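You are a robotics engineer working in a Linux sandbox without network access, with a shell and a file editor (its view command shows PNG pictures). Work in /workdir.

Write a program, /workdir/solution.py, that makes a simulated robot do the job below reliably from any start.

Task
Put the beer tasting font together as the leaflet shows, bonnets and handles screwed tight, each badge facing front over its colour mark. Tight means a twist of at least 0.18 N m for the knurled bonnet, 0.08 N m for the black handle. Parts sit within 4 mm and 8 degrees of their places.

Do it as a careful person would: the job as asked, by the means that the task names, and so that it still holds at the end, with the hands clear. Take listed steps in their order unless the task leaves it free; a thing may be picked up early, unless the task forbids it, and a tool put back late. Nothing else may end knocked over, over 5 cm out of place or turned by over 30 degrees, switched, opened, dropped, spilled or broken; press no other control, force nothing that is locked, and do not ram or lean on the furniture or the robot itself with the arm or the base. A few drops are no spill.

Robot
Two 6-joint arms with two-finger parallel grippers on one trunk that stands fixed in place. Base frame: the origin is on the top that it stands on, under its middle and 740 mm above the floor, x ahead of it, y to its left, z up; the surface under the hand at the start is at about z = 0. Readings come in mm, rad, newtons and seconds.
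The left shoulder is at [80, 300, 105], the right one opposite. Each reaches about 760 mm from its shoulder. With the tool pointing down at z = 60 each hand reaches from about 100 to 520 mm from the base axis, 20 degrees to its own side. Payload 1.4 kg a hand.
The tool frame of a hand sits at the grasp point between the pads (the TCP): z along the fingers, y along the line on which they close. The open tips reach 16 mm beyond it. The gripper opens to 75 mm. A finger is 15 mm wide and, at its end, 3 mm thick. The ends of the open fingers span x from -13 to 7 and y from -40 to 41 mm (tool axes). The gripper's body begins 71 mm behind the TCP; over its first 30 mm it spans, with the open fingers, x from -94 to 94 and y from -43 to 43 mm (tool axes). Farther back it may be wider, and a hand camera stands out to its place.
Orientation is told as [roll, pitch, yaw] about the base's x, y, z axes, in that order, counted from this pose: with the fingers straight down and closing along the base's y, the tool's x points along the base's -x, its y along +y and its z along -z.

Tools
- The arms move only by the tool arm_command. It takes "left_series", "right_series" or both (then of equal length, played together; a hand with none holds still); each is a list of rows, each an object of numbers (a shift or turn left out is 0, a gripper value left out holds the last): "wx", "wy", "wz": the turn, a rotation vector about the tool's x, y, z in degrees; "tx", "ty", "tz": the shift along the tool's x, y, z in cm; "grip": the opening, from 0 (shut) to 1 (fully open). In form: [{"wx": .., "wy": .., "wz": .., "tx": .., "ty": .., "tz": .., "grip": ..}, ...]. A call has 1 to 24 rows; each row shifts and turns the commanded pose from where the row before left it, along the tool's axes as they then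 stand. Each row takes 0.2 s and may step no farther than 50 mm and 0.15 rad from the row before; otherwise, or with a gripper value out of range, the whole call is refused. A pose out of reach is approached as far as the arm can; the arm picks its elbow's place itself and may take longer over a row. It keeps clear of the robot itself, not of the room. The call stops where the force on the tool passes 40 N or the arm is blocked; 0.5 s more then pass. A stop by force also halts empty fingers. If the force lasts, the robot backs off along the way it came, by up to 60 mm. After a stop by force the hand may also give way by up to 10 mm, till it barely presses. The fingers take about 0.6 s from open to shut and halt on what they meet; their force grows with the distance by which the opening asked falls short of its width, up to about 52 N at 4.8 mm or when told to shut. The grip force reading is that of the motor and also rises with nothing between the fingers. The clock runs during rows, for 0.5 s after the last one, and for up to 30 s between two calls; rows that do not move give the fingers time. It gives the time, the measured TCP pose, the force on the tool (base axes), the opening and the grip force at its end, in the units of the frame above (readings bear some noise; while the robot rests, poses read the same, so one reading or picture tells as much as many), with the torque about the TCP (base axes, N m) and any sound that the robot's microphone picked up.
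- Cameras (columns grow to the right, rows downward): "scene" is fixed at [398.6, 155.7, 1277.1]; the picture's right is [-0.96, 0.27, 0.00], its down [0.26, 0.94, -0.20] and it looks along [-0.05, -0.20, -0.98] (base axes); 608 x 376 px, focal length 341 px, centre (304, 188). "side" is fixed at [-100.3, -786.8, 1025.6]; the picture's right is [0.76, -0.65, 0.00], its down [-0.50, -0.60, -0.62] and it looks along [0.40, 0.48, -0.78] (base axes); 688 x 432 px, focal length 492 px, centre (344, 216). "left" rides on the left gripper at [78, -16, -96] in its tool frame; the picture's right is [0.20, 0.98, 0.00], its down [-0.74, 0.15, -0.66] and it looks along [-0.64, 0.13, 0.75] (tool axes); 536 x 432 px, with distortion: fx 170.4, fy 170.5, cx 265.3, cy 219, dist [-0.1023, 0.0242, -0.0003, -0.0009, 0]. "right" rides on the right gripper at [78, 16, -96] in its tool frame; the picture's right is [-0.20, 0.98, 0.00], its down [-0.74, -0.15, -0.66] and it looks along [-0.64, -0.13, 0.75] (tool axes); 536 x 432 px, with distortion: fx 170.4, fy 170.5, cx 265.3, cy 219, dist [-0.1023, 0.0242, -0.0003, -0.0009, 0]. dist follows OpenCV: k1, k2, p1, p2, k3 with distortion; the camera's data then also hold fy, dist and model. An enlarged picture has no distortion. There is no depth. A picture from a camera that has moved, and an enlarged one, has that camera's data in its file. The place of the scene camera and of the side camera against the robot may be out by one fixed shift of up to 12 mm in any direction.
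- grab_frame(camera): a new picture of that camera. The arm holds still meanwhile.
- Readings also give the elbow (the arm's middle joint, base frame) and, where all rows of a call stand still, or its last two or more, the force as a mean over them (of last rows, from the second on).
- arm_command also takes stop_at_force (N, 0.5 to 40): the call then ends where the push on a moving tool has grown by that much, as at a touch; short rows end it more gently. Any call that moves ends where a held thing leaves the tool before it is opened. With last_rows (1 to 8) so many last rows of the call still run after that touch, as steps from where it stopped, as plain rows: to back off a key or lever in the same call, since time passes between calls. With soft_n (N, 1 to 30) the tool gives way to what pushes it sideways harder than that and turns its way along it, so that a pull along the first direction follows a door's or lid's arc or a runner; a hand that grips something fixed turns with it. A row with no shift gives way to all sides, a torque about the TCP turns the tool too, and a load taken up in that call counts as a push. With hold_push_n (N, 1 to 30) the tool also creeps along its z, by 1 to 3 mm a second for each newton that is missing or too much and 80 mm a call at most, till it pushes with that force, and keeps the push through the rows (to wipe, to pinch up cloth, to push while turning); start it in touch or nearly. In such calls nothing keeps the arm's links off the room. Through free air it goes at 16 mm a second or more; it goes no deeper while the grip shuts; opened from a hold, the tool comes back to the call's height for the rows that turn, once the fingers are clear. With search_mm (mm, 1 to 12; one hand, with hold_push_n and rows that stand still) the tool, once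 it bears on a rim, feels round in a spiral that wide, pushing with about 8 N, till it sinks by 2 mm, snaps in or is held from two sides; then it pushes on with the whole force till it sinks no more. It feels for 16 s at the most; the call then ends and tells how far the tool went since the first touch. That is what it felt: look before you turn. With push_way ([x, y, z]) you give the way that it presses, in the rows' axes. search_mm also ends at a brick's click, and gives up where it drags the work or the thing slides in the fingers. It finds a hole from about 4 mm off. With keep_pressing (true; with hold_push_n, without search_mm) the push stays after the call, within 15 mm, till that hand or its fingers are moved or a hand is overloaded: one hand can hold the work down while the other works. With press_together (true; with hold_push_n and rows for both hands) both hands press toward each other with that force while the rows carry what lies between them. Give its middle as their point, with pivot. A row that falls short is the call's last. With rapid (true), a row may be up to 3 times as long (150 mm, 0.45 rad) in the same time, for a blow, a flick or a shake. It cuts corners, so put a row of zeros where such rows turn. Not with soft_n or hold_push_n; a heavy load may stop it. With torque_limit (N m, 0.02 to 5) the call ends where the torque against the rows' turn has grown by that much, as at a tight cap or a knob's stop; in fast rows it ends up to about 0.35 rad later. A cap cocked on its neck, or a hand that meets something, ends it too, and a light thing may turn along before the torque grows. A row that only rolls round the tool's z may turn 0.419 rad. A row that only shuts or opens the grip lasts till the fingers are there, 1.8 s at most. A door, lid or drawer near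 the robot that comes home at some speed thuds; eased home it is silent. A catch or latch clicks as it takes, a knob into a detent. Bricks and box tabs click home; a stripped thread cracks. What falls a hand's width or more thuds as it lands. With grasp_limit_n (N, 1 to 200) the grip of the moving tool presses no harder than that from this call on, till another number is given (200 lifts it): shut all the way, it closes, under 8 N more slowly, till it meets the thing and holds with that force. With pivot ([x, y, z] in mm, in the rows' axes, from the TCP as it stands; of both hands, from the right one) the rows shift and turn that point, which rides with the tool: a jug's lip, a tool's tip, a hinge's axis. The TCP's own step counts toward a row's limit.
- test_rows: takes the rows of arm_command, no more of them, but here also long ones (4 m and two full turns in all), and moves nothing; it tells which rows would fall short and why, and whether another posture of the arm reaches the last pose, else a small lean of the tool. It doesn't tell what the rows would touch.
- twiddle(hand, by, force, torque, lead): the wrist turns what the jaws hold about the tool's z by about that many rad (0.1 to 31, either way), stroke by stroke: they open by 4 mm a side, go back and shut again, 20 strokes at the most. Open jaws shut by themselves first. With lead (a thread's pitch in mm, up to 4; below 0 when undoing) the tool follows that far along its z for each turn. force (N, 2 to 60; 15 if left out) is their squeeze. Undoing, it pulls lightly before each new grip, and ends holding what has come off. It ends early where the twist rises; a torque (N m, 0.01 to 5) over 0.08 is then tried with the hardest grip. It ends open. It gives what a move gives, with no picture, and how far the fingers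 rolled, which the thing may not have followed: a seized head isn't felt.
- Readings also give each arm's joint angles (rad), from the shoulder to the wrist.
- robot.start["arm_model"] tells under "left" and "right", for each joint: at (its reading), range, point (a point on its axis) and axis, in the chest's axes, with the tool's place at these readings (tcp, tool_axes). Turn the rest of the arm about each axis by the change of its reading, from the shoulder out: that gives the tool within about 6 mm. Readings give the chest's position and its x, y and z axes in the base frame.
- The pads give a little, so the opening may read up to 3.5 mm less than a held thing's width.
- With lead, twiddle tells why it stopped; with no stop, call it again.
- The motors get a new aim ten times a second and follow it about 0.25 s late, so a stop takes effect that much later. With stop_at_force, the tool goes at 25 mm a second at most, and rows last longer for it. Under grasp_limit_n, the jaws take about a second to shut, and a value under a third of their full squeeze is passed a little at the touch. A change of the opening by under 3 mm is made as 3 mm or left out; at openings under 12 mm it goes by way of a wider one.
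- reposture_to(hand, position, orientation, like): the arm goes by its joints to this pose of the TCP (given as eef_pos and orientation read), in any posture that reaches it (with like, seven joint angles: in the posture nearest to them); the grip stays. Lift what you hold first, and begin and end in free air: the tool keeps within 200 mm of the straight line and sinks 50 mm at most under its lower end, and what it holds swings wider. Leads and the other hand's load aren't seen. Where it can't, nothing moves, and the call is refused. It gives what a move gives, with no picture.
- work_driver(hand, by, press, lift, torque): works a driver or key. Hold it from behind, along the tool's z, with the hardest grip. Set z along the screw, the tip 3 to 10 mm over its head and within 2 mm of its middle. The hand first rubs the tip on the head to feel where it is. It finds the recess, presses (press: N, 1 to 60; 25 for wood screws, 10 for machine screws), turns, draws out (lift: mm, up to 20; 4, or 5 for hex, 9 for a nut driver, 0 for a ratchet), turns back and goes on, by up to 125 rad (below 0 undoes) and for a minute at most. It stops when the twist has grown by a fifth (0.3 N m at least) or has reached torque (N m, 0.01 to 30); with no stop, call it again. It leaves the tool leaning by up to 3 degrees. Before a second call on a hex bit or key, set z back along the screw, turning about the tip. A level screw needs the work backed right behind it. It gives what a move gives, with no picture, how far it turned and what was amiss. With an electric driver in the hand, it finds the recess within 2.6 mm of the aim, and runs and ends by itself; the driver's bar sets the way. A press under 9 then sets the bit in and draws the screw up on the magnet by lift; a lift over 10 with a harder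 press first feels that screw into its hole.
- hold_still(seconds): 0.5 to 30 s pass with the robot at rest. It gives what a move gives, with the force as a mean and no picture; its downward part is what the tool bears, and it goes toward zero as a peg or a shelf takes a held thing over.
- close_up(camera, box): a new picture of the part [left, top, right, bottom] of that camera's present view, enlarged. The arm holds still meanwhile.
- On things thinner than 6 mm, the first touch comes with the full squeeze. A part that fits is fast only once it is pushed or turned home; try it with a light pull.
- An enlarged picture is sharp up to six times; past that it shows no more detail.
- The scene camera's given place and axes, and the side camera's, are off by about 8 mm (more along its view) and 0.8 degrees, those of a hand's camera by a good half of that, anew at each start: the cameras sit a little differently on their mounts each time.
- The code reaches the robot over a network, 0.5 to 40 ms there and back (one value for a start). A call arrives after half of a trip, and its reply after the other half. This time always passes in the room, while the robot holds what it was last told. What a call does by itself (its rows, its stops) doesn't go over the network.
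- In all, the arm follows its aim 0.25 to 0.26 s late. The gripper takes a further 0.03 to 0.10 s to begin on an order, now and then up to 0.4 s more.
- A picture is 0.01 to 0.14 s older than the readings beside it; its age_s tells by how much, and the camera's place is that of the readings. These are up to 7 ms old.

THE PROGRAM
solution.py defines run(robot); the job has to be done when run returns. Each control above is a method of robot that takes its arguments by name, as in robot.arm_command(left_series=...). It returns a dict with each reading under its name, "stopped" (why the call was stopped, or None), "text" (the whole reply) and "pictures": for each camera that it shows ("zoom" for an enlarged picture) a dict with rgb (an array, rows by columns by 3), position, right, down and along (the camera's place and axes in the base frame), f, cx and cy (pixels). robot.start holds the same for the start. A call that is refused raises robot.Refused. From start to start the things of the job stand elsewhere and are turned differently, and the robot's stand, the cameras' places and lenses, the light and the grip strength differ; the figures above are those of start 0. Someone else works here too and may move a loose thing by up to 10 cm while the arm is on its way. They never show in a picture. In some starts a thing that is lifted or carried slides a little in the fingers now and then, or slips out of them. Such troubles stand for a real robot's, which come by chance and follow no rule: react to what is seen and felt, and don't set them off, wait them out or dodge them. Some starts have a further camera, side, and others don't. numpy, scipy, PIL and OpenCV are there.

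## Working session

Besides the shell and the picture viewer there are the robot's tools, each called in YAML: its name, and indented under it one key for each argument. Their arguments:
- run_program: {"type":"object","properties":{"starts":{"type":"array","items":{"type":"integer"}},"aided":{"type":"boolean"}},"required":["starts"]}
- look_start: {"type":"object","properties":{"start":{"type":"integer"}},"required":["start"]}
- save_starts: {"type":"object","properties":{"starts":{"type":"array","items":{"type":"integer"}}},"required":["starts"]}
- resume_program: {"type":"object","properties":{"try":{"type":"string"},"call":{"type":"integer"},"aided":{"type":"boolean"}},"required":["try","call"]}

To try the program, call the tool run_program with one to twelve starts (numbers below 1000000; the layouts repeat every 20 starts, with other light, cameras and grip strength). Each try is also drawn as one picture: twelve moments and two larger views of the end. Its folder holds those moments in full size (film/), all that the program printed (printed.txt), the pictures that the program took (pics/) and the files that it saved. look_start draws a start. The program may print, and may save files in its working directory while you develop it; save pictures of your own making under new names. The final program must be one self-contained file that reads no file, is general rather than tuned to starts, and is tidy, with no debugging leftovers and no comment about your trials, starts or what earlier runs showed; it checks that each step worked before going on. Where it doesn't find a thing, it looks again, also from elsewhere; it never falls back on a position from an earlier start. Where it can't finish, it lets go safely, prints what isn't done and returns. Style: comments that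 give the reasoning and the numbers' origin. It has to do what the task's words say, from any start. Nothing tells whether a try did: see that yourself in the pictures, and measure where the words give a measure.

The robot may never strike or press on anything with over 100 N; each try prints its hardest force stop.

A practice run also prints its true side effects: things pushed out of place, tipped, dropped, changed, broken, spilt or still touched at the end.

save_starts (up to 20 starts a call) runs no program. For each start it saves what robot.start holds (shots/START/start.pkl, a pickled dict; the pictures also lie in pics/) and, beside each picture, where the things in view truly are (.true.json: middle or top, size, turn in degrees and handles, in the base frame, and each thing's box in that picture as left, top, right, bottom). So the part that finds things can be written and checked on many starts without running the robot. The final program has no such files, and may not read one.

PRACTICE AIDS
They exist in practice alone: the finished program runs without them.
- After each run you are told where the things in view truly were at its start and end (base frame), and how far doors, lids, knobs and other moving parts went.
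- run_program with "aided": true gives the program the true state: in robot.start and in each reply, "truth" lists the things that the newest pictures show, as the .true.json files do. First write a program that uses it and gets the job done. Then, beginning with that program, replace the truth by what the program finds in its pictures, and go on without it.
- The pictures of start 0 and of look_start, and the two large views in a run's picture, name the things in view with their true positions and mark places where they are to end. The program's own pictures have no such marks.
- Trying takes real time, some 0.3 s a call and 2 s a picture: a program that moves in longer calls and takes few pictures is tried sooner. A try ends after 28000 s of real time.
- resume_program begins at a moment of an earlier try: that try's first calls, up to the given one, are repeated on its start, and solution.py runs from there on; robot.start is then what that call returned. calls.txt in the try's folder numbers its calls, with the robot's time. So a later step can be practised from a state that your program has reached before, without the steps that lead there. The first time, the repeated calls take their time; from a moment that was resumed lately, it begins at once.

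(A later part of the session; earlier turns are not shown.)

```bash
cd /workdir && cat src/g_hunt.py src/i_skills.py
```

```text
# ======================================================================== looking for lost parts

# Length and width of the patch that a small part makes from above.
PATCHES = {'pin': (55, 10), 'washer': (19, 19), 'bonnet': (28, 26), 'handle': (60, 24), 'badge': (52, 50)}
# A part that has fallen over rests on two rings, given by their heights along it and their radii.
RINGS = {'pin': ((20, 7), (64.5, 3.9)), 'bonnet': ((0, 15.6), (16, 15.6)),
         'handle': ((0, 9.2), (64.5, 13.25)), 'badge': ((0, 3.5), (70, 3.5))}


def ground(bench, point):
    """The height of what a part would lie on there: table, board, plate, tray or grid."""
    heights = np.arange(44.5, 0, -1)
    line = np.column_stack([np.tile(point[:2], (len(heights), 1)), heights])
    inside = np.any([thing.distance(line) < 0 for thing in bench.things if thing.radius > 100], 0)
    return heights[inside.argmax()] + .5 if inside.any() else 0.


def lying(bench, part, point, yaw):
    """The pose of a part that lies with its middle over the point and its top toward yaw."""
    way, ((z0, r0), (z1, r1)) = np.array([math.cos(yaw), math.sin(yaw), 0]), RINGS[part.kind]
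    h0, h1 = (ground(bench, point + (z - part.height / 2) * way) + r for z, r in RINGS[part.kind])
    slope = math.asin(np.clip((h1 - h0) / (z1 - z0), -.6, .6))
    middle = max(h0 + (part.height / 2 - z0) * math.sin(slope), ground(bench, point) + (r0 + r1) / 2)
    return flat(*point[:2], yaw, middle) @ turn(Y, math.pi / 2 - slope) @ shift(z=-part.height / 2)


def above_ground(bench, part):
    """A part's pose, raised if it lies on its side and is believed to be a little too deep."""
    rings = [(apply(part.T, (0, 0, z)), r) for z, r in RINGS.get(part.kind, ()) if abs(part.T[2, 2]) < .8]
    depths = [ground(bench, point) + r - point[2] for point, r in rings]
    return shift(z=max([0] + [depth for depth in depths if depth < 4])) @ part.T


def resting_poses(bench, part, point, count):
    """The ways in which a part can rest at a point, with count directions where that matters."""
    yaws, standing = np.linspace(0, 2 * math.pi, count, endpoint=False), flat(*point[:2], 0, ground(bench, point))
    if part.kind in ('tray', 'grid'):
        return [standing @ turn(Z, yaw / 2) for yaw in yaws]
    poses = [lying(bench, part, point, yaw) for yaw in yaws if part.kind in RINGS]
    if part.kind == 'badge':
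        return poses + [T @ turn(Z, math.pi) for T in poses]
    return [standing] + poses


def stored_places(bench, kind):
    """The empty places for such a part on its board."""
    places = [board.T @ shift(x, y, z) for board in bench.boards
              for stored, y, z in STORED[board.name] if stored == kind for x in (-75, 0, 75)]
    return [T for T in places if all(math.dist(t.T[:3, 3], T[:3, 3]) > 15 for t in bench.things if t.kind)]


def resting_doubt(part, T, slide, askew=1.):
    """Doubt about a pose that rests on something, tipping and turning about the part's middle."""
    upright_and_round = abs(T[2, 2]) > .9 and part.kind != 'badge'
    carried = adjoint(inv(T) @ shift(*apply(T, part.middle)))
    tip, spin = (.03, .001) if upright_and_round else (.05, .14)
    return carried @ spread(slide, slide, 1.3 * askew, tip * askew, tip * askew, spin) @ carried.T


def known(bench, part, T):
    """Whether a part at T would be where another one is known to be."""
    return any(other.distance(apply(T, [part.middle]))[0] < 3 for other in bench.things
               if other.kind in PATCHES and other is not part)


def sight_marks(arm, point, pictures):
    """Sights the board or font that is nearest to the point, which sets the arm right there."""
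    marks = [t for t in arm.bench.things if t is arm.bench.font or t in arm.bench.boards]
    mark = min(marks, key=lambda t: t.distance(point[None])[0])
    return mark.distance(point[None])[0] > 130 or arm.sight(mark, pictures)


def go_and_see(bench, point, distance, tilt, turned_by=0., rather=None):
    """Brings a hand's camera to a view of the point. Returns the arm, or None if neither can."""
    for arm in sorted(bench.arms.values(), key=lambda a: math.dist(point, arm_base(a.hand)) - 150 * (a is rather)):
        bench.clear_for(arm)
        T = viewpoint(arm, point, distance, tilt, turned_by)
        if T is not None:
            arm.travel(T, FULL_WIDTH)
            return arm
    return None


def try_poses(arm, part, poses, slide, pictures):
    """The poses to which a part's fits lead from these poses, the best first."""
    trials = []
    for part.T in poses:
        part.doubt = resting_doubt(part, part.T, slide)
        fit = arm.match(part, pictures, budget=1000, keep=2)
        trials.append((fit.all_round * math.sqrt(fit.hits), part.T @ twist(fit.x)))
    return [T for _, T in sorted(trials, key=lambda trial: -trial[0]) if not known(arm.bench, part, T)]


def identify(arm, part, point):
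    """Tries all the ways in which the part could rest on the sight line through the point."""
    bench = arm.bench
    pictures = arm.pictures((point, part.radius + 35), wide=False)
    eye, poses = pictures[0].C[:3, 3], resting_poses(bench, part, point, 16)
    if part.kind == 'bonnet':
        poses.append(poses[0] @ shift(z=part.height) @ turn(X, math.pi))
    poses = [shift(*(eye - point)[:2] * (apply(T, part.middle)[2] - point[2]) / (eye - point)[2]) @ T for T in poses]
    poses += [T for T in stored_places(bench, part.kind) if math.dist(T[:2, 3], point[:2]) < 50]
    for part.T in try_poses(arm, part, poses, 6, pictures)[:1]:
        part.doubt = resting_doubt(part, part.T, 3)
        if abs(part.T[2, 2]) < .8:
            if part.kind != 'badge':
                part.T = shift(*part.T[:3, 3]) @ turn(Z, math.atan2(part.T[1, 2], part.T[0, 2])) @ turn(Y, lean_of(part.T))
            # It may lie askew, across an edge or on a peg.
            part.doubt = resting_doubt(part, part.T, 5, askew=4.)
        return arm.sight(part, pictures, .45, budget=8000, keep=5)
    return False


def scan(bench, part, point, reach, tilt=10 * DEG):
    """Looks for a small part within reach of the point, with a hand's camera."""
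    arm = go_and_see(bench, point, 200, tilt)
    if arm is None:
        return False
    pictures, level = arm.pictures((point, reach + 40)), max(ground(bench, point), BOARD_TOP) + 2
    sight_marks(arm, point, pictures)
    view = TopView(pictures, level, bench.blockers(part))
    feature = view.oddness(PATCHES[part.kind][1] + 25)
    view.only_near(point, reach + 50)
    spots = [np.r_[T[:2, 3], level] for T in view.patches(feature, *PATCHES[part.kind], 4)]
    if part.kind in ('washer', 'bonnet'):
        # These may be of the table's colour, but their outline is the same however they stand.
        poses = [resting_poses(bench, part, point + (*step, 0), 0)[0] for step in lattice((reach, 40), (reach, 40))]
        spots[:0] = [apply(T, part.middle) for T in try_poses(arm, part, poses, 10, pictures[1:])[:1]]
    return any(identify(arm, part, spot) for spot in spots)


def seek(bench, thing):
    """Finds a board, the tray or the grid: from the fixed cameras, or else from the hands."""
    if find(bench, thing, bench.overview()):
        return
    for y in (400, -450, 0):
        arm = go_and_see(bench, np.array([340., bench.font.T[1, 3] + y, 0.]), 380, 10 * DEG)
        if arm and find(bench, thing, {arm.hand: arm.pictures()}):
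            return
    raise Stuck(f'the {thing.name} is nowhere to be seen')


def hunt(bench, part):
    """Finds a lost part: round where it was, where the fixed cameras see something odd that
    has changed, and at last by sweeping the table and the corners under the font."""
    if part.board:
        visit(bench, part.board)
    last, part.board = part.centre() * [1, 1, 0] + BOARD_TOP * Z, None
    if ground(bench, last) + part.height > part.centre()[2]:
        part.doubt = resting_doubt(part, part.T, 3)
        arm = go_and_see(bench, part.centre(), 120 + part.radius, 35 * DEG)
        if arm and look_at_part(arm, part, .5, wary=True):
            return
    if part.kind not in PATCHES:
        return seek(bench, part)
    if scan(bench, part, last, 100):
        return
    for name, pictures in bench.overview().items():
        view = TopView(pictures, BOARD_TOP + 2, bench.blockers(part))
        feature = view.oddness(PATCHES[part.kind][1] + 25)
        view.only_table(bench.font)
        if name in bench.earlier:
            feature = np.minimum(feature, view.change(TopView(bench.earlier[name], BOARD_TOP + 2, [bench.pole])))
        for T in view.patches(feature, *PATCHES[part.kind], 3):
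            if scan(bench, part, T[:3, 3] + BOARD_TOP * Z, 30):
                return
    spots = [np.array([x, y, BOARD_TOP]) for x in (200, 370, 540) for y in range(-680, 681, 170)]
    for spot in sorted(spots, key=lambda spot: math.dist(spot, last))[:12]:
        if scan(bench, part, spot, 110, 30 * DEG):
            return
    raise Stuck(f'the {part.name} is nowhere to be seen')


def visit(bench, board):
    """Looks at a board from near, and returns the arm that did. If someone has moved the board,
    it is sought anew, and its parts go along."""
    for tilt in (15 * DEG, 25 * DEG, 5 * DEG):
        arm = go_and_see(bench, board.centre() - 25 * X, 250, tilt)
        if arm and arm.sight(board, arm.pictures((board.centre(), 140)), .55, wary=True):
            return arm
        seek(bench, board)
    raise Failed(f'the {board.name} is not to be seen from near')


def colours_at(pictures, points):
    """Which of the three colours is at which of three points."""
    chromas = []
    for picture, point in zip(pictures, points):
        pixels = picture.pixels(apply(inv(picture.C), point)).round().astype(int).clip(0, picture.size - 1)
        rgb = np.median(picture.rgb[pixels[:, 1], pixels[:, 0]], axis=0)
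        chromas.append(rgb / (rgb.sum() + 20))
    return max(itertools.permutations(COLOURS), key=lambda names: sum(c @ COLOURS[n] for c, n in zip(chromas, names)))


def read_marks(bench):
    """Each hand looks at the font from two sides, to learn its arm's errors. Returns the
    colours of the marks, from the left."""
    font, colours = bench.font, None
    for arm in bench.arms.values():
        bench.clear_for(arm)
        calibrate(arm)
        sightings = 0
        for tilt, turned_by in ((55, 0.), (40, .6), (30, 0.), (60, .4)):
            T = viewpoint(arm, apply(font.T, (-70, 0, 150)), 260, tilt * DEG, turned_by * SIDE[arm.hand])
            if T is not None and sightings < 2:
                arm.travel(T, FULL_WIDTH)
                pictures = arm.pictures((font.centre() + 40 * Z, 180))
                sightings += arm.sight(font, pictures, .55, wary=True)
                if sightings and not colours:
                    patch = np.c_[np.zeros(15), lattice((6, 3), (2, 2))]
                    marks = [apply(font.T, patch + (-7.75, y, 206.3)) for y in (TAP_PITCH, 0, -TAP_PITCH)]
                    colours = colours_at(pictures[1:] * 3, marks)
        if not sightings:
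            raise Failed(f'the {arm.hand} hand does not see the font')
    return colours


def check_boards(bench):
    """Looks at the parts on each board, reads the badges' colours, and finds what has strayed."""
    missing = []
    for board in bench.boards:
        arm = visit(bench, board)
        for kind, y, z in STORED[board.name]:
            row = [part for part in bench.things if part.board is board and part.kind == kind]
            pictures = [arm.pictures((part.centre(), part.radius + 25), wide=False)[0] for part in row]
            if kind == 'badge':
                # The top of the face, which the badge in front does not hide.
                patch = np.c_[np.full(15, -3.4), lattice((8, 4), (2, 2)) + (0, 65)]
                for part, colour in zip(row, colours_at(pictures, [apply(part.T, patch) for part in row])):
                    part.solids, part.colour, part.name = part_model(kind, colour).solids, colour, f'{colour} badge'
            missing += [part for part, picture in zip(row, pictures) if not arm.sight(part, [picture], .45)]
    LOG('missing', [p.name for p in missing])
    for part in missing:
        bench.forget(part)
    # These were gone before the first pictures, so a change since then does not point to them.
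    earlier, bench.earlier = bench.earlier, {}
    for part in missing:
        part.board = None
        hunt(bench, part)
        LOG('found', part.name, part.centre(), part.T[:3, 2])
    bench.earlier = earlier


# ======================================================================== picking and placing

def look_at_part(arm, part, least=.35, wary=False):
    unsure = math.sqrt(np.trace(arm.expect(part)[1][:3, :3]))
    pictures = arm.pictures((part.centre(), max(part.radius, 25) + 2 * unsure + 8))
    if part.kind in PATCHES or part.centre()[2] > 12:
        sight_marks(arm, part.centre(), pictures)
    return arm.sight(part, pictures, least, wary)


def raised(arm, T, width, ignore, most):
    """T, raised by as much of most as the arm can do in comfort."""
    for lift in np.linspace(most, 0, 4):
        if lift == 0 or arm.ease([shift(z=lift) @ T], width, ignore) > .1:
            return shift(z=lift) @ T


def reach_for(arm, part, grasp, least=.35):
    """Brings the open fingers round a part, looking anew from afar, from near and from there:
    someone may move it at the last moment."""
    def tool():
        return part.T @ grasp.G

    def look(wary=False):
        if least:
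            part.doubt = part.doubt + resting_doubt(part, part.T, 3) / 4
        if not look_at_part(arm, part, least, wary) and arm.in_view(part, part.T, arm.tool()) > .5:
            raise Lost(f'the {part.name} is not where it was')

    arm.bench.clear_for(arm)
    off = way_off(part, part.T, tool())
    arm.travel(raised(arm, off @ tool(), grasp.opening, part, 60), grasp.opening)
    look()
    if arm.ease([shift(z=3) @ tool(), off @ tool()], grasp.opening, part) < -.6:
        raise Failed(f'the {part.name} cannot be taken this way')
    arm.nudge(off @ tool(), step=25)
    look()
    if part.kind not in PATCHES:
        # From over its middle, neither end of a long part is well in view.
        backs = [shift(*back * unit(tool()[:3, 0] * [1, 1, 0]) + 25 * Z) @ off @ tool() for back in (90, 70, 50, 30, 0)]
        for T in [T for T in backs if arm.ease([T], grasp.opening, part) > 0][:1]:
            arm.glide(T, step=25)
            look(wary=True)
            arm.nudge(off @ tool(), step=25)
    arm.settle(off @ tool(), 2.5)
    arm.nudge(tool(), step=10)
    look_at_part(arm, part, least)
    arm.settle(tool(), .8, tries=4)


def let_go(arm, part, opening):
    arm.open(opening)
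    arm.nudge(way_off(part, part.T, arm.tool()) @ arm.tool(), learn=0, step=10)


def grip_doubt(part, grip, slide, swing):
    """The pads fix a part but for sliding and swinging between them; a disc held by its rim,
    or a handle by its round head, can also roll."""
    rolls = swing if part.kind in ('badge', 'handle') else 0
    carried = adjoint(inv(grip) @ shift(z=8))
    return carried @ spread(slide, .3, slide, max(rolls, .008), swing, max(rolls, .015)) @ carried.T


def respin(part, T):
    """Describes a part by T, another of the poses in which it looks the same."""
    carried = adjoint(inv(T) @ part.T)
    part.T, part.doubt = T, carried @ part.doubt @ carried.T


def pick(carry):
    arm, grasp, part = carry.arm, carry.grasp, carry.start.part
    respin(part, carry.start_T)
    reach_for(arm, part, grasp)
    arm.close(grasp.force)
    if not arm.feels(grasp.width):
        let_go(arm, part, grasp.opening)
        raise Lost(f'the fingers missed the {part.name}')
    # Shutting has centred the part between the pads and squared it with them.
    arm.grip = twist(untwist(inv(arm.tool()) @ part.T @ grasp.G) * [1, 0, 1, 0, 1, 0]) @ inv(grasp.square.G)
    arm.held, arm.held_width, part.board = part, grasp.width, None
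    arm.follow([shift(z=carry.start.entry + 10) @ arm.command], step=8)
    arm.glide(raised(arm, arm.tool(), grasp.width, part, 60), step=25)
    look_in_hand(arm, arm.pictures((part.centre(), part.radius + 15), wide=part.kind not in PATCHES))


def look_in_hand(arm, pictures):
    """Finds how the part sits in the fingers, in which it may have slid at any time."""
    for slide, swing, least in ((1.5, .04, .45), (4, .15, .35)):
        arm.held.doubt = grip_doubt(arm.held, arm.grip, slide, swing)
        if arm.sight(arm.held, pictures, least if arm.held.kind in PATCHES else .55):
            return True
    return False


def place(carry, insist=True):
    """Brings the held part to its stop, lowers it till it sits, and lets go. If it does not
    go in, it is lifted again; or, without insist, let go where it stands."""
    arm, stop, part = carry.arm, carry.end, carry.end.part
    long, spot = part.kind not in PATCHES, carry.end_T[:3, 3] + stop.way * stop.entry
    arm.travel(carry.tool(46 + stop.entry) if long else raised(arm, carry.tool(stop.entry + 6), arm.held_width, part, 24))
    for gap in (7, 4):
        pictures = arm.pictures((spot, 150 if long else 65))
        sight_marks(arm, spot, pictures)
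        look_in_hand(arm, pictures)
        arm.nudge(carry.tool(stop.entry + gap))
        arm.settle(carry.tool(stop.entry + gap), .7, arm.grip[:3, 3], tries=5)
        LOG('over', part.T[:3, 3] - carry.end_T[:3, 3])
    if insist and np.linalg.norm(arm.miss(carry.tool(stop.entry + 4), arm.grip[:3, 3])) > 4:
        raise Failed(f'the {part.name} cannot be brought over its place')
    if not lower(carry) and insist and not long:
        arm.nudge(carry.tool(stop.entry + 6), learn=0)
        raise Failed(f'the {part.name} does not go in')
    for T in stop.then:
        arm.nudge(T @ inv(stop.T) @ carry.tool(0), learn=0, step=5)
        LOG('then', untwist(inv(T) @ part.T @ inv(carry.end_T) @ stop.T), arm.value('force'))
    let_go(arm, part, carry.grasp.opening)


# Where a hole is felt for: mm along the camera's line of sight, which is the less sure, and across.
FEELING = ((2, 0), (-2, 0), (0, 1.5), (0, -1.5), (3.5, 0), (-3.5, 0), (-2.5, 2.5), (2.5, 2.5),
           (2.5, -2.5), (-2.5, -2.5), (-5, 0), (5, 0))


def lower(carry):
    """Lowers the held part in steps of 6 mm, so that it presses with 6 N at most on a rim that
    it meets, and rubs it about there till it sinks on. Returns whether it got down."""
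    arm, part, way = carry.arm, carry.end.part, carry.end.way
    sideways = unit(np.cross(way, part.centre() - apply(arm.tool(), arm.mount[:3, 3])))
    asides, aside = (np.array(FEELING) @ [np.cross(sideways, way), sideways]).tolist(), np.zeros(3)
    while carry.height() > 1.5:
        before = carry.height()
        arm.nudge(shift(*aside) @ carry.tool(max(before - 6, -3)), learn=.5, step=4, pressing=way)
        LOG('down', np.round(aside, 1), part.T[:3, 3] - carry.end_T[:3, 3], arm.value('force'))
        if before - carry.height() < 1:
            if not asides or carry.height() < 3 or part.kind not in PATCHES:
                break
            aside = asides.pop(0)
            LOG('rub', round(carry.height(), 1))
    return carry.height() < 3


def poke(bench, part, path, leading=False, asides=(0,)):
    """Leads the shut fingertips along a path in the font's axes, coming and going from above.
    The path is that of their foremost edge if leading, else that of their lowest. Each point
    comes with a shift by which the aim lies beyond it: the soft arm presses with 1 N per mm.
    The whole path may be moved along the font by one of the asides."""
    points = [np.add(path[0][0], (-15, 0, 40)), np.add(path[0][0], (0, 0, 12)),
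              *(point for point, _ in path), np.add(path[-1][0], (-15, 0, 30))]

    def tips(heading, tilt, aside):
        ahead = leading * (13 * math.cos(tilt) * math.cos(heading) + 3.4 * abs(math.sin(heading)))
        return [bench.font.T @ cornered(point + np.array([-ahead, aside, 0]), heading, tilt) for point in points]

    ways = itertools.product(np.arange(-60, 61, 15) * DEG, np.arange(38, 57, 3) * DEG, asides)
    # Pressing from above is best done toward the end that is higher.
    slope = (inv(bench.font.T) @ part.T)[:3, 2] @ -Y
    options = [(arm.ease(tips(*way), 0, part, *bench.all('tray')) - .1 * abs(way[0]) + slope * way[2] / 4, arm, way)
               for way in ways for arm in bench.arms.values()]
    ease, arm, way = max(options, key=lambda option: option[0])
    LOG('poke', arm.hand, ease, way)
    if ease < -.25:
        raise Failed(f'no finger reaches the {part.name}')
    far, near, *touches, last = tips(*way)
    bench.clear_for(arm)
    arm.travel(far, 0)
    arm.sight(bench.font, arm.pictures((part.centre(), 150)))
    arm.nudge(near)
    arm.settle(near, 1.2, tries=2)
    for T, (_, beyond) in zip(touches, path):
        arm.nudge(shift(*bench.font.T[:3, :3] @ beyond) @ T, learn=.5 * (not any(beyond[:2])), step=4, pressing=unit(beyond))
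        LOG('touch', arm.miss(T), arm.value('force'))
    arm.nudge(last, learn=0, step=12)
    return arm


def push_home(bench, part, z):
    """Pushes the tray, or the grid on it, by the middle of its front till it is at the fence."""
    front, home = min(apply(inv(bench.font.T), part.centre())[0], TRAY_X - 4) - 28, FENCE_X - 55.5
    return poke(bench, part, [((x, 0, z), (beyond, 0, 0)) for x, beyond in ((front - 8, 0), (home, 8), (home - 14, 0))], True)


def drag_forward(bench, grid):
    """Drags a grid that rides on the tray's rim forward, and to and fro about its middle."""
    x, y, z = apply(inv(bench.font.T) @ grid.T, (0, 0, grid.height))
    way = [(x, y), (x - 9, 0), (x - 9, 5), (x - 9, -5), (x - 9, 0)]
    poke(bench, grid, [((x - 14, y, z), (0, 0, -9)) for x, y in way] + [((x - 23, 0, z + 10), (0, 0, 0))], asides=(0, -47, 47))


def push_end(bench, part, side):
    """Pushes the tray or the grid by its left (1) or right (-1) end to the middle; if that end
    rides on a rail or on the tray's rim, it drops in."""
    tray, = bench.all('tray')
    x, y, _ = apply(inv(bench.font.T), part.centre())
    # The shut fingertips are 7 mm thick. At the grid's height they also meet the tray's end.
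    out, flush = side * y + 138.5, 138.5 + (part is not tray) * side * apply(inv(bench.font.T), tray.centre())[1]
    way = (max(out, flush) + 7, 0), (flush, 3 - (part is tray)), (flush, 3 - (part is tray)), (flush + 8, 0)
    poke(bench, part, [((x - 12, side * y, PLATE_TOP + 17), (0, -side * beyond, 0)) for y, beyond in way])


# ======================================================================== screwing

# How far the part sinks in its three turns (mm), and the twist at which turning stops (N m).
# The twists are well over the 0.18 and 0.08 asked for, as the wrist reads them only to 0.1.
THREADS = {'bonnet': (4., .32), 'handle': (3., .22)}
STROKE_STEP = 8 * DEG


def best_stroke(bench, part):
    """The arm, the grasp and the headings, falling, for the longest free stroke round a part."""
    options, headings = [], np.arange(16, -17, -1) * STROKE_STEP
    for arm, grasp in itertools.product(bench.arms.values(), list_grasps(part.kind)):
        if grasp.cost < .4:
            tools = [flat(*part.T[:2, 3], heading, part.T[2, 3]) @ grasp.G for heading in headings]
            eases = [arm.ease([T, shift(z=-4) @ T], grasp.opening, part) for T in tools]
            for first in range(len(tools)):
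                if eases[first] > 0 and arm.ease([way_off(part, part.T, tools[first]) @ tools[first]], grasp.opening, part) > 0:
                    options += [((last - first) * math.sqrt(min(eases[first:last + 1])) / (1 + grasp.cost), arm, grasp, headings[first:last + 1])
                                for last in range(first + 3, min(first + 13, len(tools))) if min(eases[first:last + 1]) > 0]
    if not options:
        raise Failed(f'no arm can turn the {part.name}')
    return max(options, key=lambda option: option[0])[1:]


def screw(bench, part, seat):
    """Screws a part that rests on its thread down to seat, stroke by stroke, till two strokes
    running are stopped by the twist."""
    drop, torque = THREADS[part.kind]
    arm, grasp, headings = best_stroke(bench, part)
    LOG('stroke', arm.hand, headings[[0, -1]] / DEG, lean_of(grasp.G @ FINGERS_DOWN) / DEG)
    turned, stops = 0., 0

    def rest(heading):
        return flat(*seat[:2, 3], heading, seat[2, 3] + drop * max(1 - turned / (6 * math.pi), 0))

    bench.put(part, rest(headings[0]), spread(.3, .3, 1.5, .005, .005, .001))
    reach_for(arm, part, grasp, least=0)
    while stops < 2 and turned < 10 * math.pi:
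        arm.close(38)
        if not arm.feels(grasp.width):
            let_go(arm, part, grasp.opening)
            raise Lost(f'the {part.name} is not on its tap')
        before = arm.tool()
        # A push of some newtons, from aiming 2 mm low, starts the thread.
        free = arm.nudge(*[shift(z=-2) @ rest(h) @ grasp.G for h in headings[1:]], learn=0, step=49, torque_limit=torque)
        stroke = yaw_of(before @ inv(arm.tool()))
        turned, stops = turned + stroke, 0 if free else stops + 1
        LOG('turn', round(stroke / DEG), round(turned / DEG), free, arm.value('wrist_torque'), arm.value('force'), arm.miss(rest(headings[0] - stroke) @ grasp.G))
        arm.open(grasp.opening)
        part.T = rest(headings[0])
        if stops < 2:
            back = [h for h in headings[::-1] if h > headings[0] - stroke + STROKE_STEP / 2] or headings[:1]
            arm.nudge(*[rest(h) @ grasp.G for h in back], learn=.3, step=49)
            arm.settle(part.T @ grasp.G, 2, tries=2)
    let_go(arm, part, grasp.opening)
    LOG('screwed', stops, round(turned / DEG))
    if stops < 2:
        raise Failed(f'the {part.name} does not get tight')
```

```bash
cd /workdir && cat src/f_bench.py src/h_plan.py src/c_models.py
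```

```text
# ======================================================================== the bench

class Bench:
    """What is known of the work place."""

    def __init__(self, robot):
        self.robot, self.readings = robot, robot.start
        self.things, self.font, self.earlier, self.doubts = [], None, {}, Doubts()
        self.marks, self.fitted = (), {}
        self.boards = [parts_board_model(), handle_board_model()]
        self.parts = [part_model('tray'), part_model('grid')]
        for board in self.boards:
            for (kind, y, z), x in itertools.product(STORED[board.name], (-75, 0, 75)):
                self.parts.append(part_model(kind))
                self.parts[-1].board, self.parts[-1].T, self.parts[-1].doubt = board, shift(x, y, z), STORED_DOUBT
        self.cameras = {name: Picture(data) for name, data in robot.start['pictures'].items() if name not in SIDE}
        self.arms = {hand: Arm(self, hand) for hand in SIDE}
        # The scene camera's pole stands on the base frame's origin.
        self.pole = Thing('pole', [upright(0, 0, 0, 900, 60)], (0, 0, 300), 400, np.eye(4))
        # The font stands about in the middle of the table, 840 mm from the wall on its left.
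        self.wall = Thing('wall', [Box((-900, 760, 0), (900, 900, 900))], (0, 0, 0), 1500, shift(y=-190))

    def other(self, arm):
        return self.arms['left' if arm.hand == 'right' else 'right']

    def all(self, kind):
        return [part for part in self.parts if part.kind == kind]

    def obstacles(self):
        foot = [Box((-55, -105, 0), (45, 105, 22)), upright(0, 0, 0, 105, 42)]
        feet = [Thing('foot', foot, (0, 0, 50), 130, arm.posture.base() @ shift(*arm_base(hand)[:2])) for hand, arm in self.arms.items()]
        return self.things + [self.pole, self.wall] + feet

    def blockers(self, thing):
        return [t for t in self.things if t is not thing] + [t for arm in self.arms.values() for t in arm.body()]

    def put(self, thing, T, doubt=None):
        """Corrects a thing's pose, and with a board that of the parts on it."""
        riders = [part for part in self.parts if part.board is thing]
        for part in riders:
            part.T = T @ inv(thing.T) @ part.T
        thing.T = T
        if doubt is not None and thing in self.boards:
            self.doubts.renew(thing.name, doubt)
        elif doubt is not None:
            thing.doubt = doubt
        if thing not in self.things:
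            self.things += [thing] + riders
        for arm in self.arms.values():
            if arm.held is thing:
                arm.grip = inv(arm.tool()) @ T

    def slide(self, thing, pictures, fit):
        """Shifts a board, the tray or the grid lengthwise if that fits clearly better."""
        by = slid([(picture, thing.solids) for picture in pictures], fit, self.blockers(thing))
        if by:
            LOG('slid', thing.name, round(by), round(fit.score, 2))
            self.put(thing, thing.T @ shift(by + fit.x[0]), FOUND_DOUBT if thing in self.boards else thing.doubt + spread(4, [0] * 5))
        return by

    def learn(self, rate, prior, fit):
        errors = self.doubts.learn(rate, prior, fit)
        for hand, arm in self.arms.items():
            arm.posture.x += errors[hand]
        for board in self.boards:
            if board in self.things:
                self.put(board, board.T @ twist(errors[board.name]))

    def correct(self, thing, prior, fit):
        """Gives the thing that share of a fit's twist which its own doubt has in the prior."""
        gain = thing.doubt @ np.linalg.inv(prior)
        thing.doubt = thing.doubt - gain @ (prior - fit.cov) @ gain.T
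        self.put(thing, thing.T @ twist(gain @ fit.x))

    def forget(self, part):
        if part in self.things:
            self.things.remove(part)

    def clear_for(self, arm=None):
        """One arm works at a time; the other waits behind the robot."""
        for other in sorted(self.arms.values(), key=lambda other: other is arm):
            *_, beside, behind, parked = park_poses(other.hand)
            away = apart(other.tool(), parked)[0] < 60
            if other is arm and away:
                other.glide(behind, beside)
            elif other is not arm and not away:
                other.travel(beside)
                other.glide(behind, parked)

    def enlarged(self, camera, centre, radius):
        lens = self.cameras[camera]
        return Picture(self.robot.close_up(camera=camera, box=zoom_box(lens, centre, radius))['pictures']['zoom'], lens.C)

    def overview(self):
        """From each fixed camera, the wide picture and three enlarged ones that cover the table."""
        self.clear_for()
        return {name: [Picture(self.robot.grab_frame(camera=name)['pictures'][name], lens.C)]
                + [self.enlarged(name, (370, y, 30), 290) for y in (300, -130, -540)] for name, lens in self.cameras.items()}

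    def note(self, *what):
        pass


def park_poses(hand):
    """The way aside, drawn in to pass the wall. At its end, behind the robot, not even the
    elbow hides the table from the fixed cameras or is in the other arm's way."""
    ways = [(heading, 190, 285, 35) for heading in (25, 50, 75, 100, 130)] + [(140, 240, 170, 0)]
    return [flat(*arm_base(hand)[:2], heading * DEG * SIDE[hand]) @ pointing((out, 0, z), 0, tilt * DEG)
            for heading, out, z, tilt in ways]


def viewpoint(arm, point, distance, tilt, turned_by=0.):
    """A free tool pose from which the camera sees a point past the fingers: as near as may be
    to the given distance, tilt, and heading off the arm's own direction. None if there is none."""
    radial = math.atan2(*(point - arm_base(arm.hand))[1::-1])
    options = itertools.product(np.arange(0, 71, 10) * DEG, np.arange(-80, 81, 20) * DEG, (1, 1.25, 1.5, 1.9))
    for t, heading, farther in sorted(options, key=lambda o: 1.5 * abs(o[0] - tilt) + abs(o[1] - turned_by) + 2 * o[2]):
        T = pointing((0, 0, 0), radial + heading, t)
        T[:3, 3] = point - T[:3, :3] @ (arm.mount[:3, 3] + distance * farther * unit([-.2, 0, 1]))
        q = arm.posture.joints(T)
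        if joint_room(q) > .15 and np.delete(arm.clearances([q], FULL_WIDTH, arm.in_the_way()), 1).min() > 20 and arm.ease([T], FULL_WIDTH) > .3:
            return T
    return None


def calibrate(arm):
    """Finds the hand camera's true place from the fingers, which it sees against the bare table
    between the arms."""
    s = SIDE[arm.hand]
    arm.travel(pointing((150, 100 * s, 130), -75 * DEG * s))
    pictures, widths = [], []
    for width in (75, 45, 19, 0):
        arm.open(width)
        pictures += arm.pictures((apply(arm.tool(), (0, 0, -15)), 52), wide=False)
        widths.append(arm.width())
    arm.mount, score = find_mount(pictures, widths, arm.mount)
    return score


# ======================================================================== choosing grasps

class Grasp:
    """The tool's pose G in a part's axes, the width held there, the opening to come with,
    the squeeze (N), and what speaks against it. Fingers that come askew turn the part as they
    shut, and then hold it as in the grasp square."""

    def __init__(self, G, width, opening, force, cost, square=None):
        self.G, self.width, self.opening, self.force, self.cost = G, width, opening, force, cost
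        self.square = square or self


def cornered(point, heading, tilt):
    """The tilted tool with the lowest corner of its fingertips at the point."""
    return pointing(point, heading, tilt) @ shift(*-PAD_CORNER)


# Round parts are held from the side, since the wrist cannot point straight down as high up as
# the taps. Opening, squeeze, and ways to hold: the tilts (degrees from the axis; below 0 with the
# hand upside down), the height of the fingertips' corner, how far it reaches past the axis, the
# width there, and the cost. The later ways serve for parts that lie on the table.
ROUND = {'pin': (30, 20, [((35, 45, 55), 40, 1.5, 7.8, 0), ((60, 70), 42, -1, 7.8, .5), ((80, 90, 105), 42, 3, 7.8, .5),
                          ((-70, -90, -110), 48, 2, 7.8, 1)]),
         'washer': (38, 15, [((35, 45, 55), -1.5, .5, 20.9, 0), ((25, 35, 40), .9, .5, 20.9, .5)]),
         'bonnet': (50, 25, [((30, 37, 45, 55), 3, 2, 31.2, 0), ((60, 75, 90), 1.5, 5, 31.2, .5)]),
         'handle': (44, 25, [((45, 52, 60), 50, 7, 26.3, 0), ((60, 66, 72), 52, 5, 26.3, .3), ((80, 90, 105), 56, 8, 26.5, .5),
                             ((70, 90, 105, 120), 32, 7, 23.2, .7), ((-70, -90, -110, -125), 52, 7, 24.3, 1)])}


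# Further ways that only serve to get a part out of a tight spot. For rods: the height, how far
# the fingertips reach past the axis (a groove leaves little room), and the width.
ROUGH = {'washer': [((1, 12, 22), .9, 6, 20.9, 1)], 'bonnet': [((1, 15), 5, 6, 31.2, 1), ((105, 120), 1.5, 8, 31.2, 1)],
         'handle': [((1, 15, 30), 58, 6, 26.3, 1)]}
DISC = shift(z=47)      # the middle of a badge
RODS = {'pin': ((20, 4, 13.4), (45, 2.5, 7.8)), 'handle': ((61, 7, 26), (62, .5, 26), (34, 5, 21.5))}


def round_grasps(kind, ways):
    opening, force, _ = ROUND[kind]
    return [Grasp(shift(z=height) @ turn(X, math.pi * (tilt < 0)) @ cornered((past, 0, 0), 0, abs(tilt) * DEG),
                  width, opening, force, cost) for tilts, height, past, width, cost in ways for tilt in tilts]


def rough_grasps(kind):
    """More ways to hold a part; those across a rod also askew, with the jaws opened wider."""
    ways = [((side * tilt,), height, past - 13 * max(math.cos(tilt * DEG), 0), width, 1 + (past < 1))
            for height, past, width in RODS.get(kind, ()) for tilt in (42, 55, 72, 90, 108, 128) for side in (1, -1)]
    across_rod = round_grasps(kind, ways) if ways else []
    askew = [Grasp(g.G @ turn(Z, skew), g.width, g.opening + 25 * abs(skew), g.force, g.cost + 2 * abs(skew), g)
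             for g in across_rod for skew in (-.8, -.4, .4, .8)]
    return list_grasps(kind) + (round_grasps(kind, ROUGH[kind]) if kind in ROUGH else []) + across_rod + askew


@functools.lru_cache(maxsize=None)
def list_grasps(kind):
    if kind in ROUND:
        return round_grasps(kind, ROUND[kind][2])
    if kind == 'badge':
        # By the rim and slanted, so that the camera passes between the handles, which leaves
        # only some 10 degrees of choice; or by the faces.
        rims = [Grasp(DISC @ turn(X, roll * DEG) @ pointing((0, 0, 0), 0, tilt * DEG) @ shift(-2, 0, -9.5), 58, 70, 30, 0)
                for roll in range(-55, 56, 5) for tilt in range(0, 56, 5)]
        return rims + [Grasp(DISC @ pointing((0, 0, 0), way * 90 * DEG, tilt * DEG) @ shift(z=-6), 8, 32, 30, .1)
                       for way in (1, -1) for tilt in (1, 10, 25, 40, 50)]
    if kind == 'tray':
        return [Grasp(cornered((x, way * 26.7, 8), 0, tilt * DEG), 2, 26, 50, x / 100)
                for way in (1, -1) for x in (0, 18) for tilt in (5, 12, 20, 35)]
    return [Grasp(cornered((x, 0, 6.5), 0, tilt * DEG), 55.6, 68, 60, abs(x) / 300)
            for x, tilt in ((20, 0), (17, 5), (-47, 20), (49, 20), (-30, 35), (-38, 28), (0, 10))]


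def symmetries(kind):
    """The turns about its own z that leave a part as it was."""
    count = 24 if kind in ROUND else 1 if kind == 'badge' else 2
    return [turn(Z, 2 * math.pi * k / count) for k in range(count)]


def way_off(part, T, tool):
    """The shift, as steep as the jaws allow, that takes open fingers off a part at T."""
    outline, way = part_outline(part), unit(Z - tool[2, 1] * tool[:3, 1])
    depth = ((apply(T, outline[:, :3]) - apply(tool, PAD_CORNER)) @ way + outline[:, 3]).max()
    return shift(*way * max(depth + 10, 25))


class Stop:
    """A pose T in which a part is picked up or put down. It comes and goes along the direction
    way, and is free of what holds it from the distance entry on. Once down, it is led through
    the poses then before it is let go. By slack, the hand may come closer to things than usual."""

    def __init__(self, part, T, entry=0., way=Z, then=(), slack=0.):
        self.part, self.T, self.entry, self.way, self.then, self.slack = part, T, entry, way, then, slack
        self.known = {}

    def best(self, arm, grasp):
        """The ease of the grasp here, and the part's pose among its likes that gives it."""
        if (arm, grasp) not in self.known:
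            options = [(-1., self.T)]
            for T in (self.T @ S for S in symmetries(self.part.kind)):
                tool = T @ grasp.G
                if tool[2, 2] < .4 and joint_room(solve_joints(arm.hand, tool)) > -.1:
                    poses = [tool, way_off(self.part, T, tool) @ tool, shift(*self.way * (self.entry + 6)) @ tool]
                    ease = min(arm.ease(poses, grasp.opening, self.part) + self.slack, 1.)
                    if ease > 0:
                        # A clear view counts much, a straight wrist a little.
                        ease *= .1 + .9 * arm.in_view(self.part, T, poses[1]) ** 2
                        ease *= 1 - .05 * np.abs(arm.posture.joints(tool)[4:]).sum()
                    options.append((ease, T))
            self.known[arm, grasp] = max(options, key=lambda option: option[0])
        return self.known[arm, grasp]


class Carry:
    """One way to take a part from one stop to another."""

    def __init__(self, arm, grasp, start, end):
        self.arm, self.grasp, self.start, self.end = arm, grasp, start, end
        self.ease, self.start_T = start.best(arm, grasp)
        if self.ease > 0:
            other, self.end_T = end.best(arm, grasp.square)
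            self.ease = min(self.ease, other)
        self.merit = self.ease / (1 + 4 * grasp.cost)

    def tool(self, height):
        """The tool's pose that has the held part so high over its place."""
        return shift(*self.end.way * height) @ self.end_T @ inv(self.arm.grip)

    def height(self):
        return (self.end.part.T[:3, 3] - self.end_T[:3, 3]) @ self.end.way


def best_carry(bench, grasps, start, end):
    carries = (Carry(arm, grasp, start, end) for arm in bench.arms.values() for grasp in grasps)
    return max((carry for carry in carries if carry.ease > 0), key=lambda carry: carry.merit, default=None)


# ======================================================================== the things
# Sizes come from fitting these solids to hand-camera pictures from many sides.
# The font's origin is on the table under its column; x points from the taps to the column.

TAP_X, TAP_PITCH, TAP_TOP, SOCKET_TOP = -89.9, 95., 197.7, 214.7
PLATE_TOP, FENCE_X, TRAY_X, BOARD_TOP = 8.2, -81.2, -109.2, 10.
BRIGHT = (1 / 3,) * 3
COLOURS = {'yellow': (0., 1., -1.), 'blue': (-1., 0., 1.), 'red': (1., -1., 0.)}


def font_model():
    solids = [Box((-194.4, -149, 0), (52.9, 149, PLATE_TOP), weight=.5),
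              Box((FENCE_X, -141.8, PLATE_TOP), (-75.9, 141.8, 17.3), DARK),
              upright(0, 0, 22, 169.9, 27.2, look=WARM, ends=(NO_END, NO_END)),
              upright(0, 0, PLATE_TOP, 13.2, 43.4, look=WARM, weight=.5, sides=False),
              Rod((0, -132, 169.9), (0, 132, 169.9), 26.4, look=WARM)]
    solids += [Box((-132.5, s * 136.75, PLATE_TOP), (FENCE_X, s * 141.8, 17.3), DARK) for s in (-1, 1)]
    for y in (TAP_PITCH, 0, -TAP_PITCH):
        solids += [Box((-7.45, y - 14.45, 192), (7.45, y + 14.45, SOCKET_TOP), DARK),
                   Box((-7.75, y - 12.15, 200.6), (-7.45, y + 12.15, 212.1), BRIGHT, face=-X),
                   upright(TAP_X, y, 184, TAP_TOP, 11.05, ends=(NO_END, FLAT_END)),
                   upright(TAP_X, y, 154, 184, 13.5, ends=(NO_END, NO_END)),
                   Rod((TAP_X, y, 166.2), (-33, y, 166.2), 7.9, weight=.5, ends=(NO_END, NO_END)),
                   Rod((-33, y, 166.2), (-15, y, 166.2), 15, weight=0),
                   upright(-111.5, y, 112, 141, 6, weight=.5, ends=(FLAT_END, NO_END)),
                   Rod((-111.5, y, 141), (-100, y, 160.7), 6, weight=.3, ends=(NO_END, NO_END))]
    return Thing('font', solids, (-70, 0, 100), 230)


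def parts_board_model():
    solids = [Box((-109.2, -64.2, 0), (109.2, 64.2, BOARD_TOP), WARM), Box((-100, -60, BOARD_TOP), (100, -30, 21.2))]
    solids += [upright(x, 0, BOARD_TOP, 18, 7.2, look=DARK, weight=.3, ends=(NO_END, NO_END)) for x in (-75, 0, 75)]
    return Thing('parts board', solids, (0, 0, 10), 130, np.eye(4))


def handle_board_model():
    solids = [Box((-109.4, -64.4, 0), (109.4, 64.4, BOARD_TOP), WARM)]
    solids += [Box((x - 7.55, -42.35, BOARD_TOP), (x + 7.55, -13.65, 25.8)) for x in (-75, 0, 75)]
    return Thing('handle board', solids, (0, 0, 10), 130, np.eye(4))


def leaflet_model(width):
    """A card, 297 mm high, that leans back by 30 degrees on a stand. It faces -x."""
    corners = np.array([(0, 1, 0), (0, -1, 0), (148, -1, 257), (148, 1, 257)]) * [1, width / 2, 1]
    rim = [Line(a, b, (a + b) / 2 - corners.mean(0), BRIGHT) for a, b in zip(corners, np.roll(corners, 1, 0))]
    return Thing('leaflet', rim + [Hull(np.vstack([corners, corners[:2] + 200 * X]), -1)], (90, 0, 110), 290)


def part_model(kind, colour=None):
    """A part's origin is the middle of its foot. A badge faces -x; tray and grid lie along x."""
    if kind == 'pin':
        # Chrome mirrors its surroundings along the outline, so the rims count for more.
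        foot = dict(ends=(FLAT_END, NO_END))
        solids = [upright(0, 0, 0, 14, 3, **foot), Ball((0, 0, 19.7), 6.8, weight=.7),
                  upright(0, 0, 25.4, 50, 3.9, weight=.7, **foot), upright(0, 0, 50, 64.3, 3.95, **foot),
                  upright(0, 0, 64.3, 66, 3.95, 2.9, weight=2.)]
    elif kind == 'washer':
        # White, but in the hand's shade it is darker than what lies behind it.
        solids = [upright(0, 0, 0, 5, 10.45), Ring((0, 0, 5), Z, 4.8, weight=.5)]
    elif kind == 'bonnet':
        solids = [upright(0, 0, 0, 15.9, 15.6), Ring((0, 0, 15.9), Z, 4.8, DARK), Ring((0, 0, 0), -Z, 11.5)]
    elif kind == 'handle':
        solids = [upright(0, 0, 0, 15.7, 9.2, look=WARM)]
        solids += turned([(15.7, 9.2), (64.5, 13.25), (71, 12.05), (74.3, 5)], look=DARK)
    elif kind == 'badge':
        ink = {'yellow': DARK, None: ANY}.get(colour, BRIGHT)
        solids = [Rod((-.2, 0, 47), (4, 0, 47), 29, look=DARK, ends=(NO_END, FLAT_END)),
                  Rod((-3.6, 0, 47), (-.2, 0, 47), 28.8, look=COLOURS.get(colour, ANY)),
                  Ring((-3.6, 0, 47), -X, 25.3, ink), Box((-3.5, -11, 0), (3.5, 11, 20), DARK, .5)]
    elif kind == 'tray':
        solids = [Box((-134.5, -27.7, 0), (134.5, 27.7, 21.5), DARK)]
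    else:
        solids = [Box((-134.8, -27.8, 6.2), (134.8, 27.8, 13.8), axes=(0,)), Slots(123, 13.8, 8.9, 5),
                  Box((-123, -20.3, 13.8), (123, 20.3, 13.81), DARK, face=Z, axes=(0,))]
    height, radius = {'pin': (66, 35), 'washer': (5, 12), 'bonnet': (16, 19), 'handle': (75, 40),
                      'badge': (76, 42), 'tray': (22, 140), 'grid': (14, 140)}[kind]
    part = Thing(f'{colour} {kind}' if colour else kind, solids, (0, 0, height / 2), radius)
    part.kind, part.colour, part.height = kind, colour, height
    return part


# Where the parts belong on their boards: kind, y and z. They come in threes, 75 mm apart in x.
STORED = {'parts board': (('pin', -45, BOARD_TOP), ('washer', 0, 18), ('bonnet', 44.5, BOARD_TOP)),
          'handle board': (('handle', 45, BOARD_TOP), ('badge', -28, BOARD_TOP))}
STORED_DOUBT = spread(1.5, 1.5, .5, .01, .01, .01)
FOUND_DOUBT = spread(5, 4, .3, .002, .002, .015)       # of a thing that a fixed camera has found
```

```bash
cd /workdir && ./vf 040_start55 1 249 251 254; ./lg 040_start55 1040 1200 -q | cut -c1-200 | head -60
```

```text
[1040] stopped stopped in row 2 (right hand): the torque grew by the amount asked; the commanded pose is now the measured one t2!
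[1043] screwed 2 1084 ck1043
[1043] carry handle right [200. 62.57 9.2 ] 0.39 [-11.9 0. 29.7 0. 0.9 0. ] 1 #249han.34/82
[1047] TROUBLE the handle is not where it was #251han.45/83^2 #253han.30/34 #254han.39/46 #255han.23/32 #256han.19/15 #257han.07/2 #258han.11/2 #259han.09/7 #260han.04/2 #261han.18/22 #262han.14/15 #2
```

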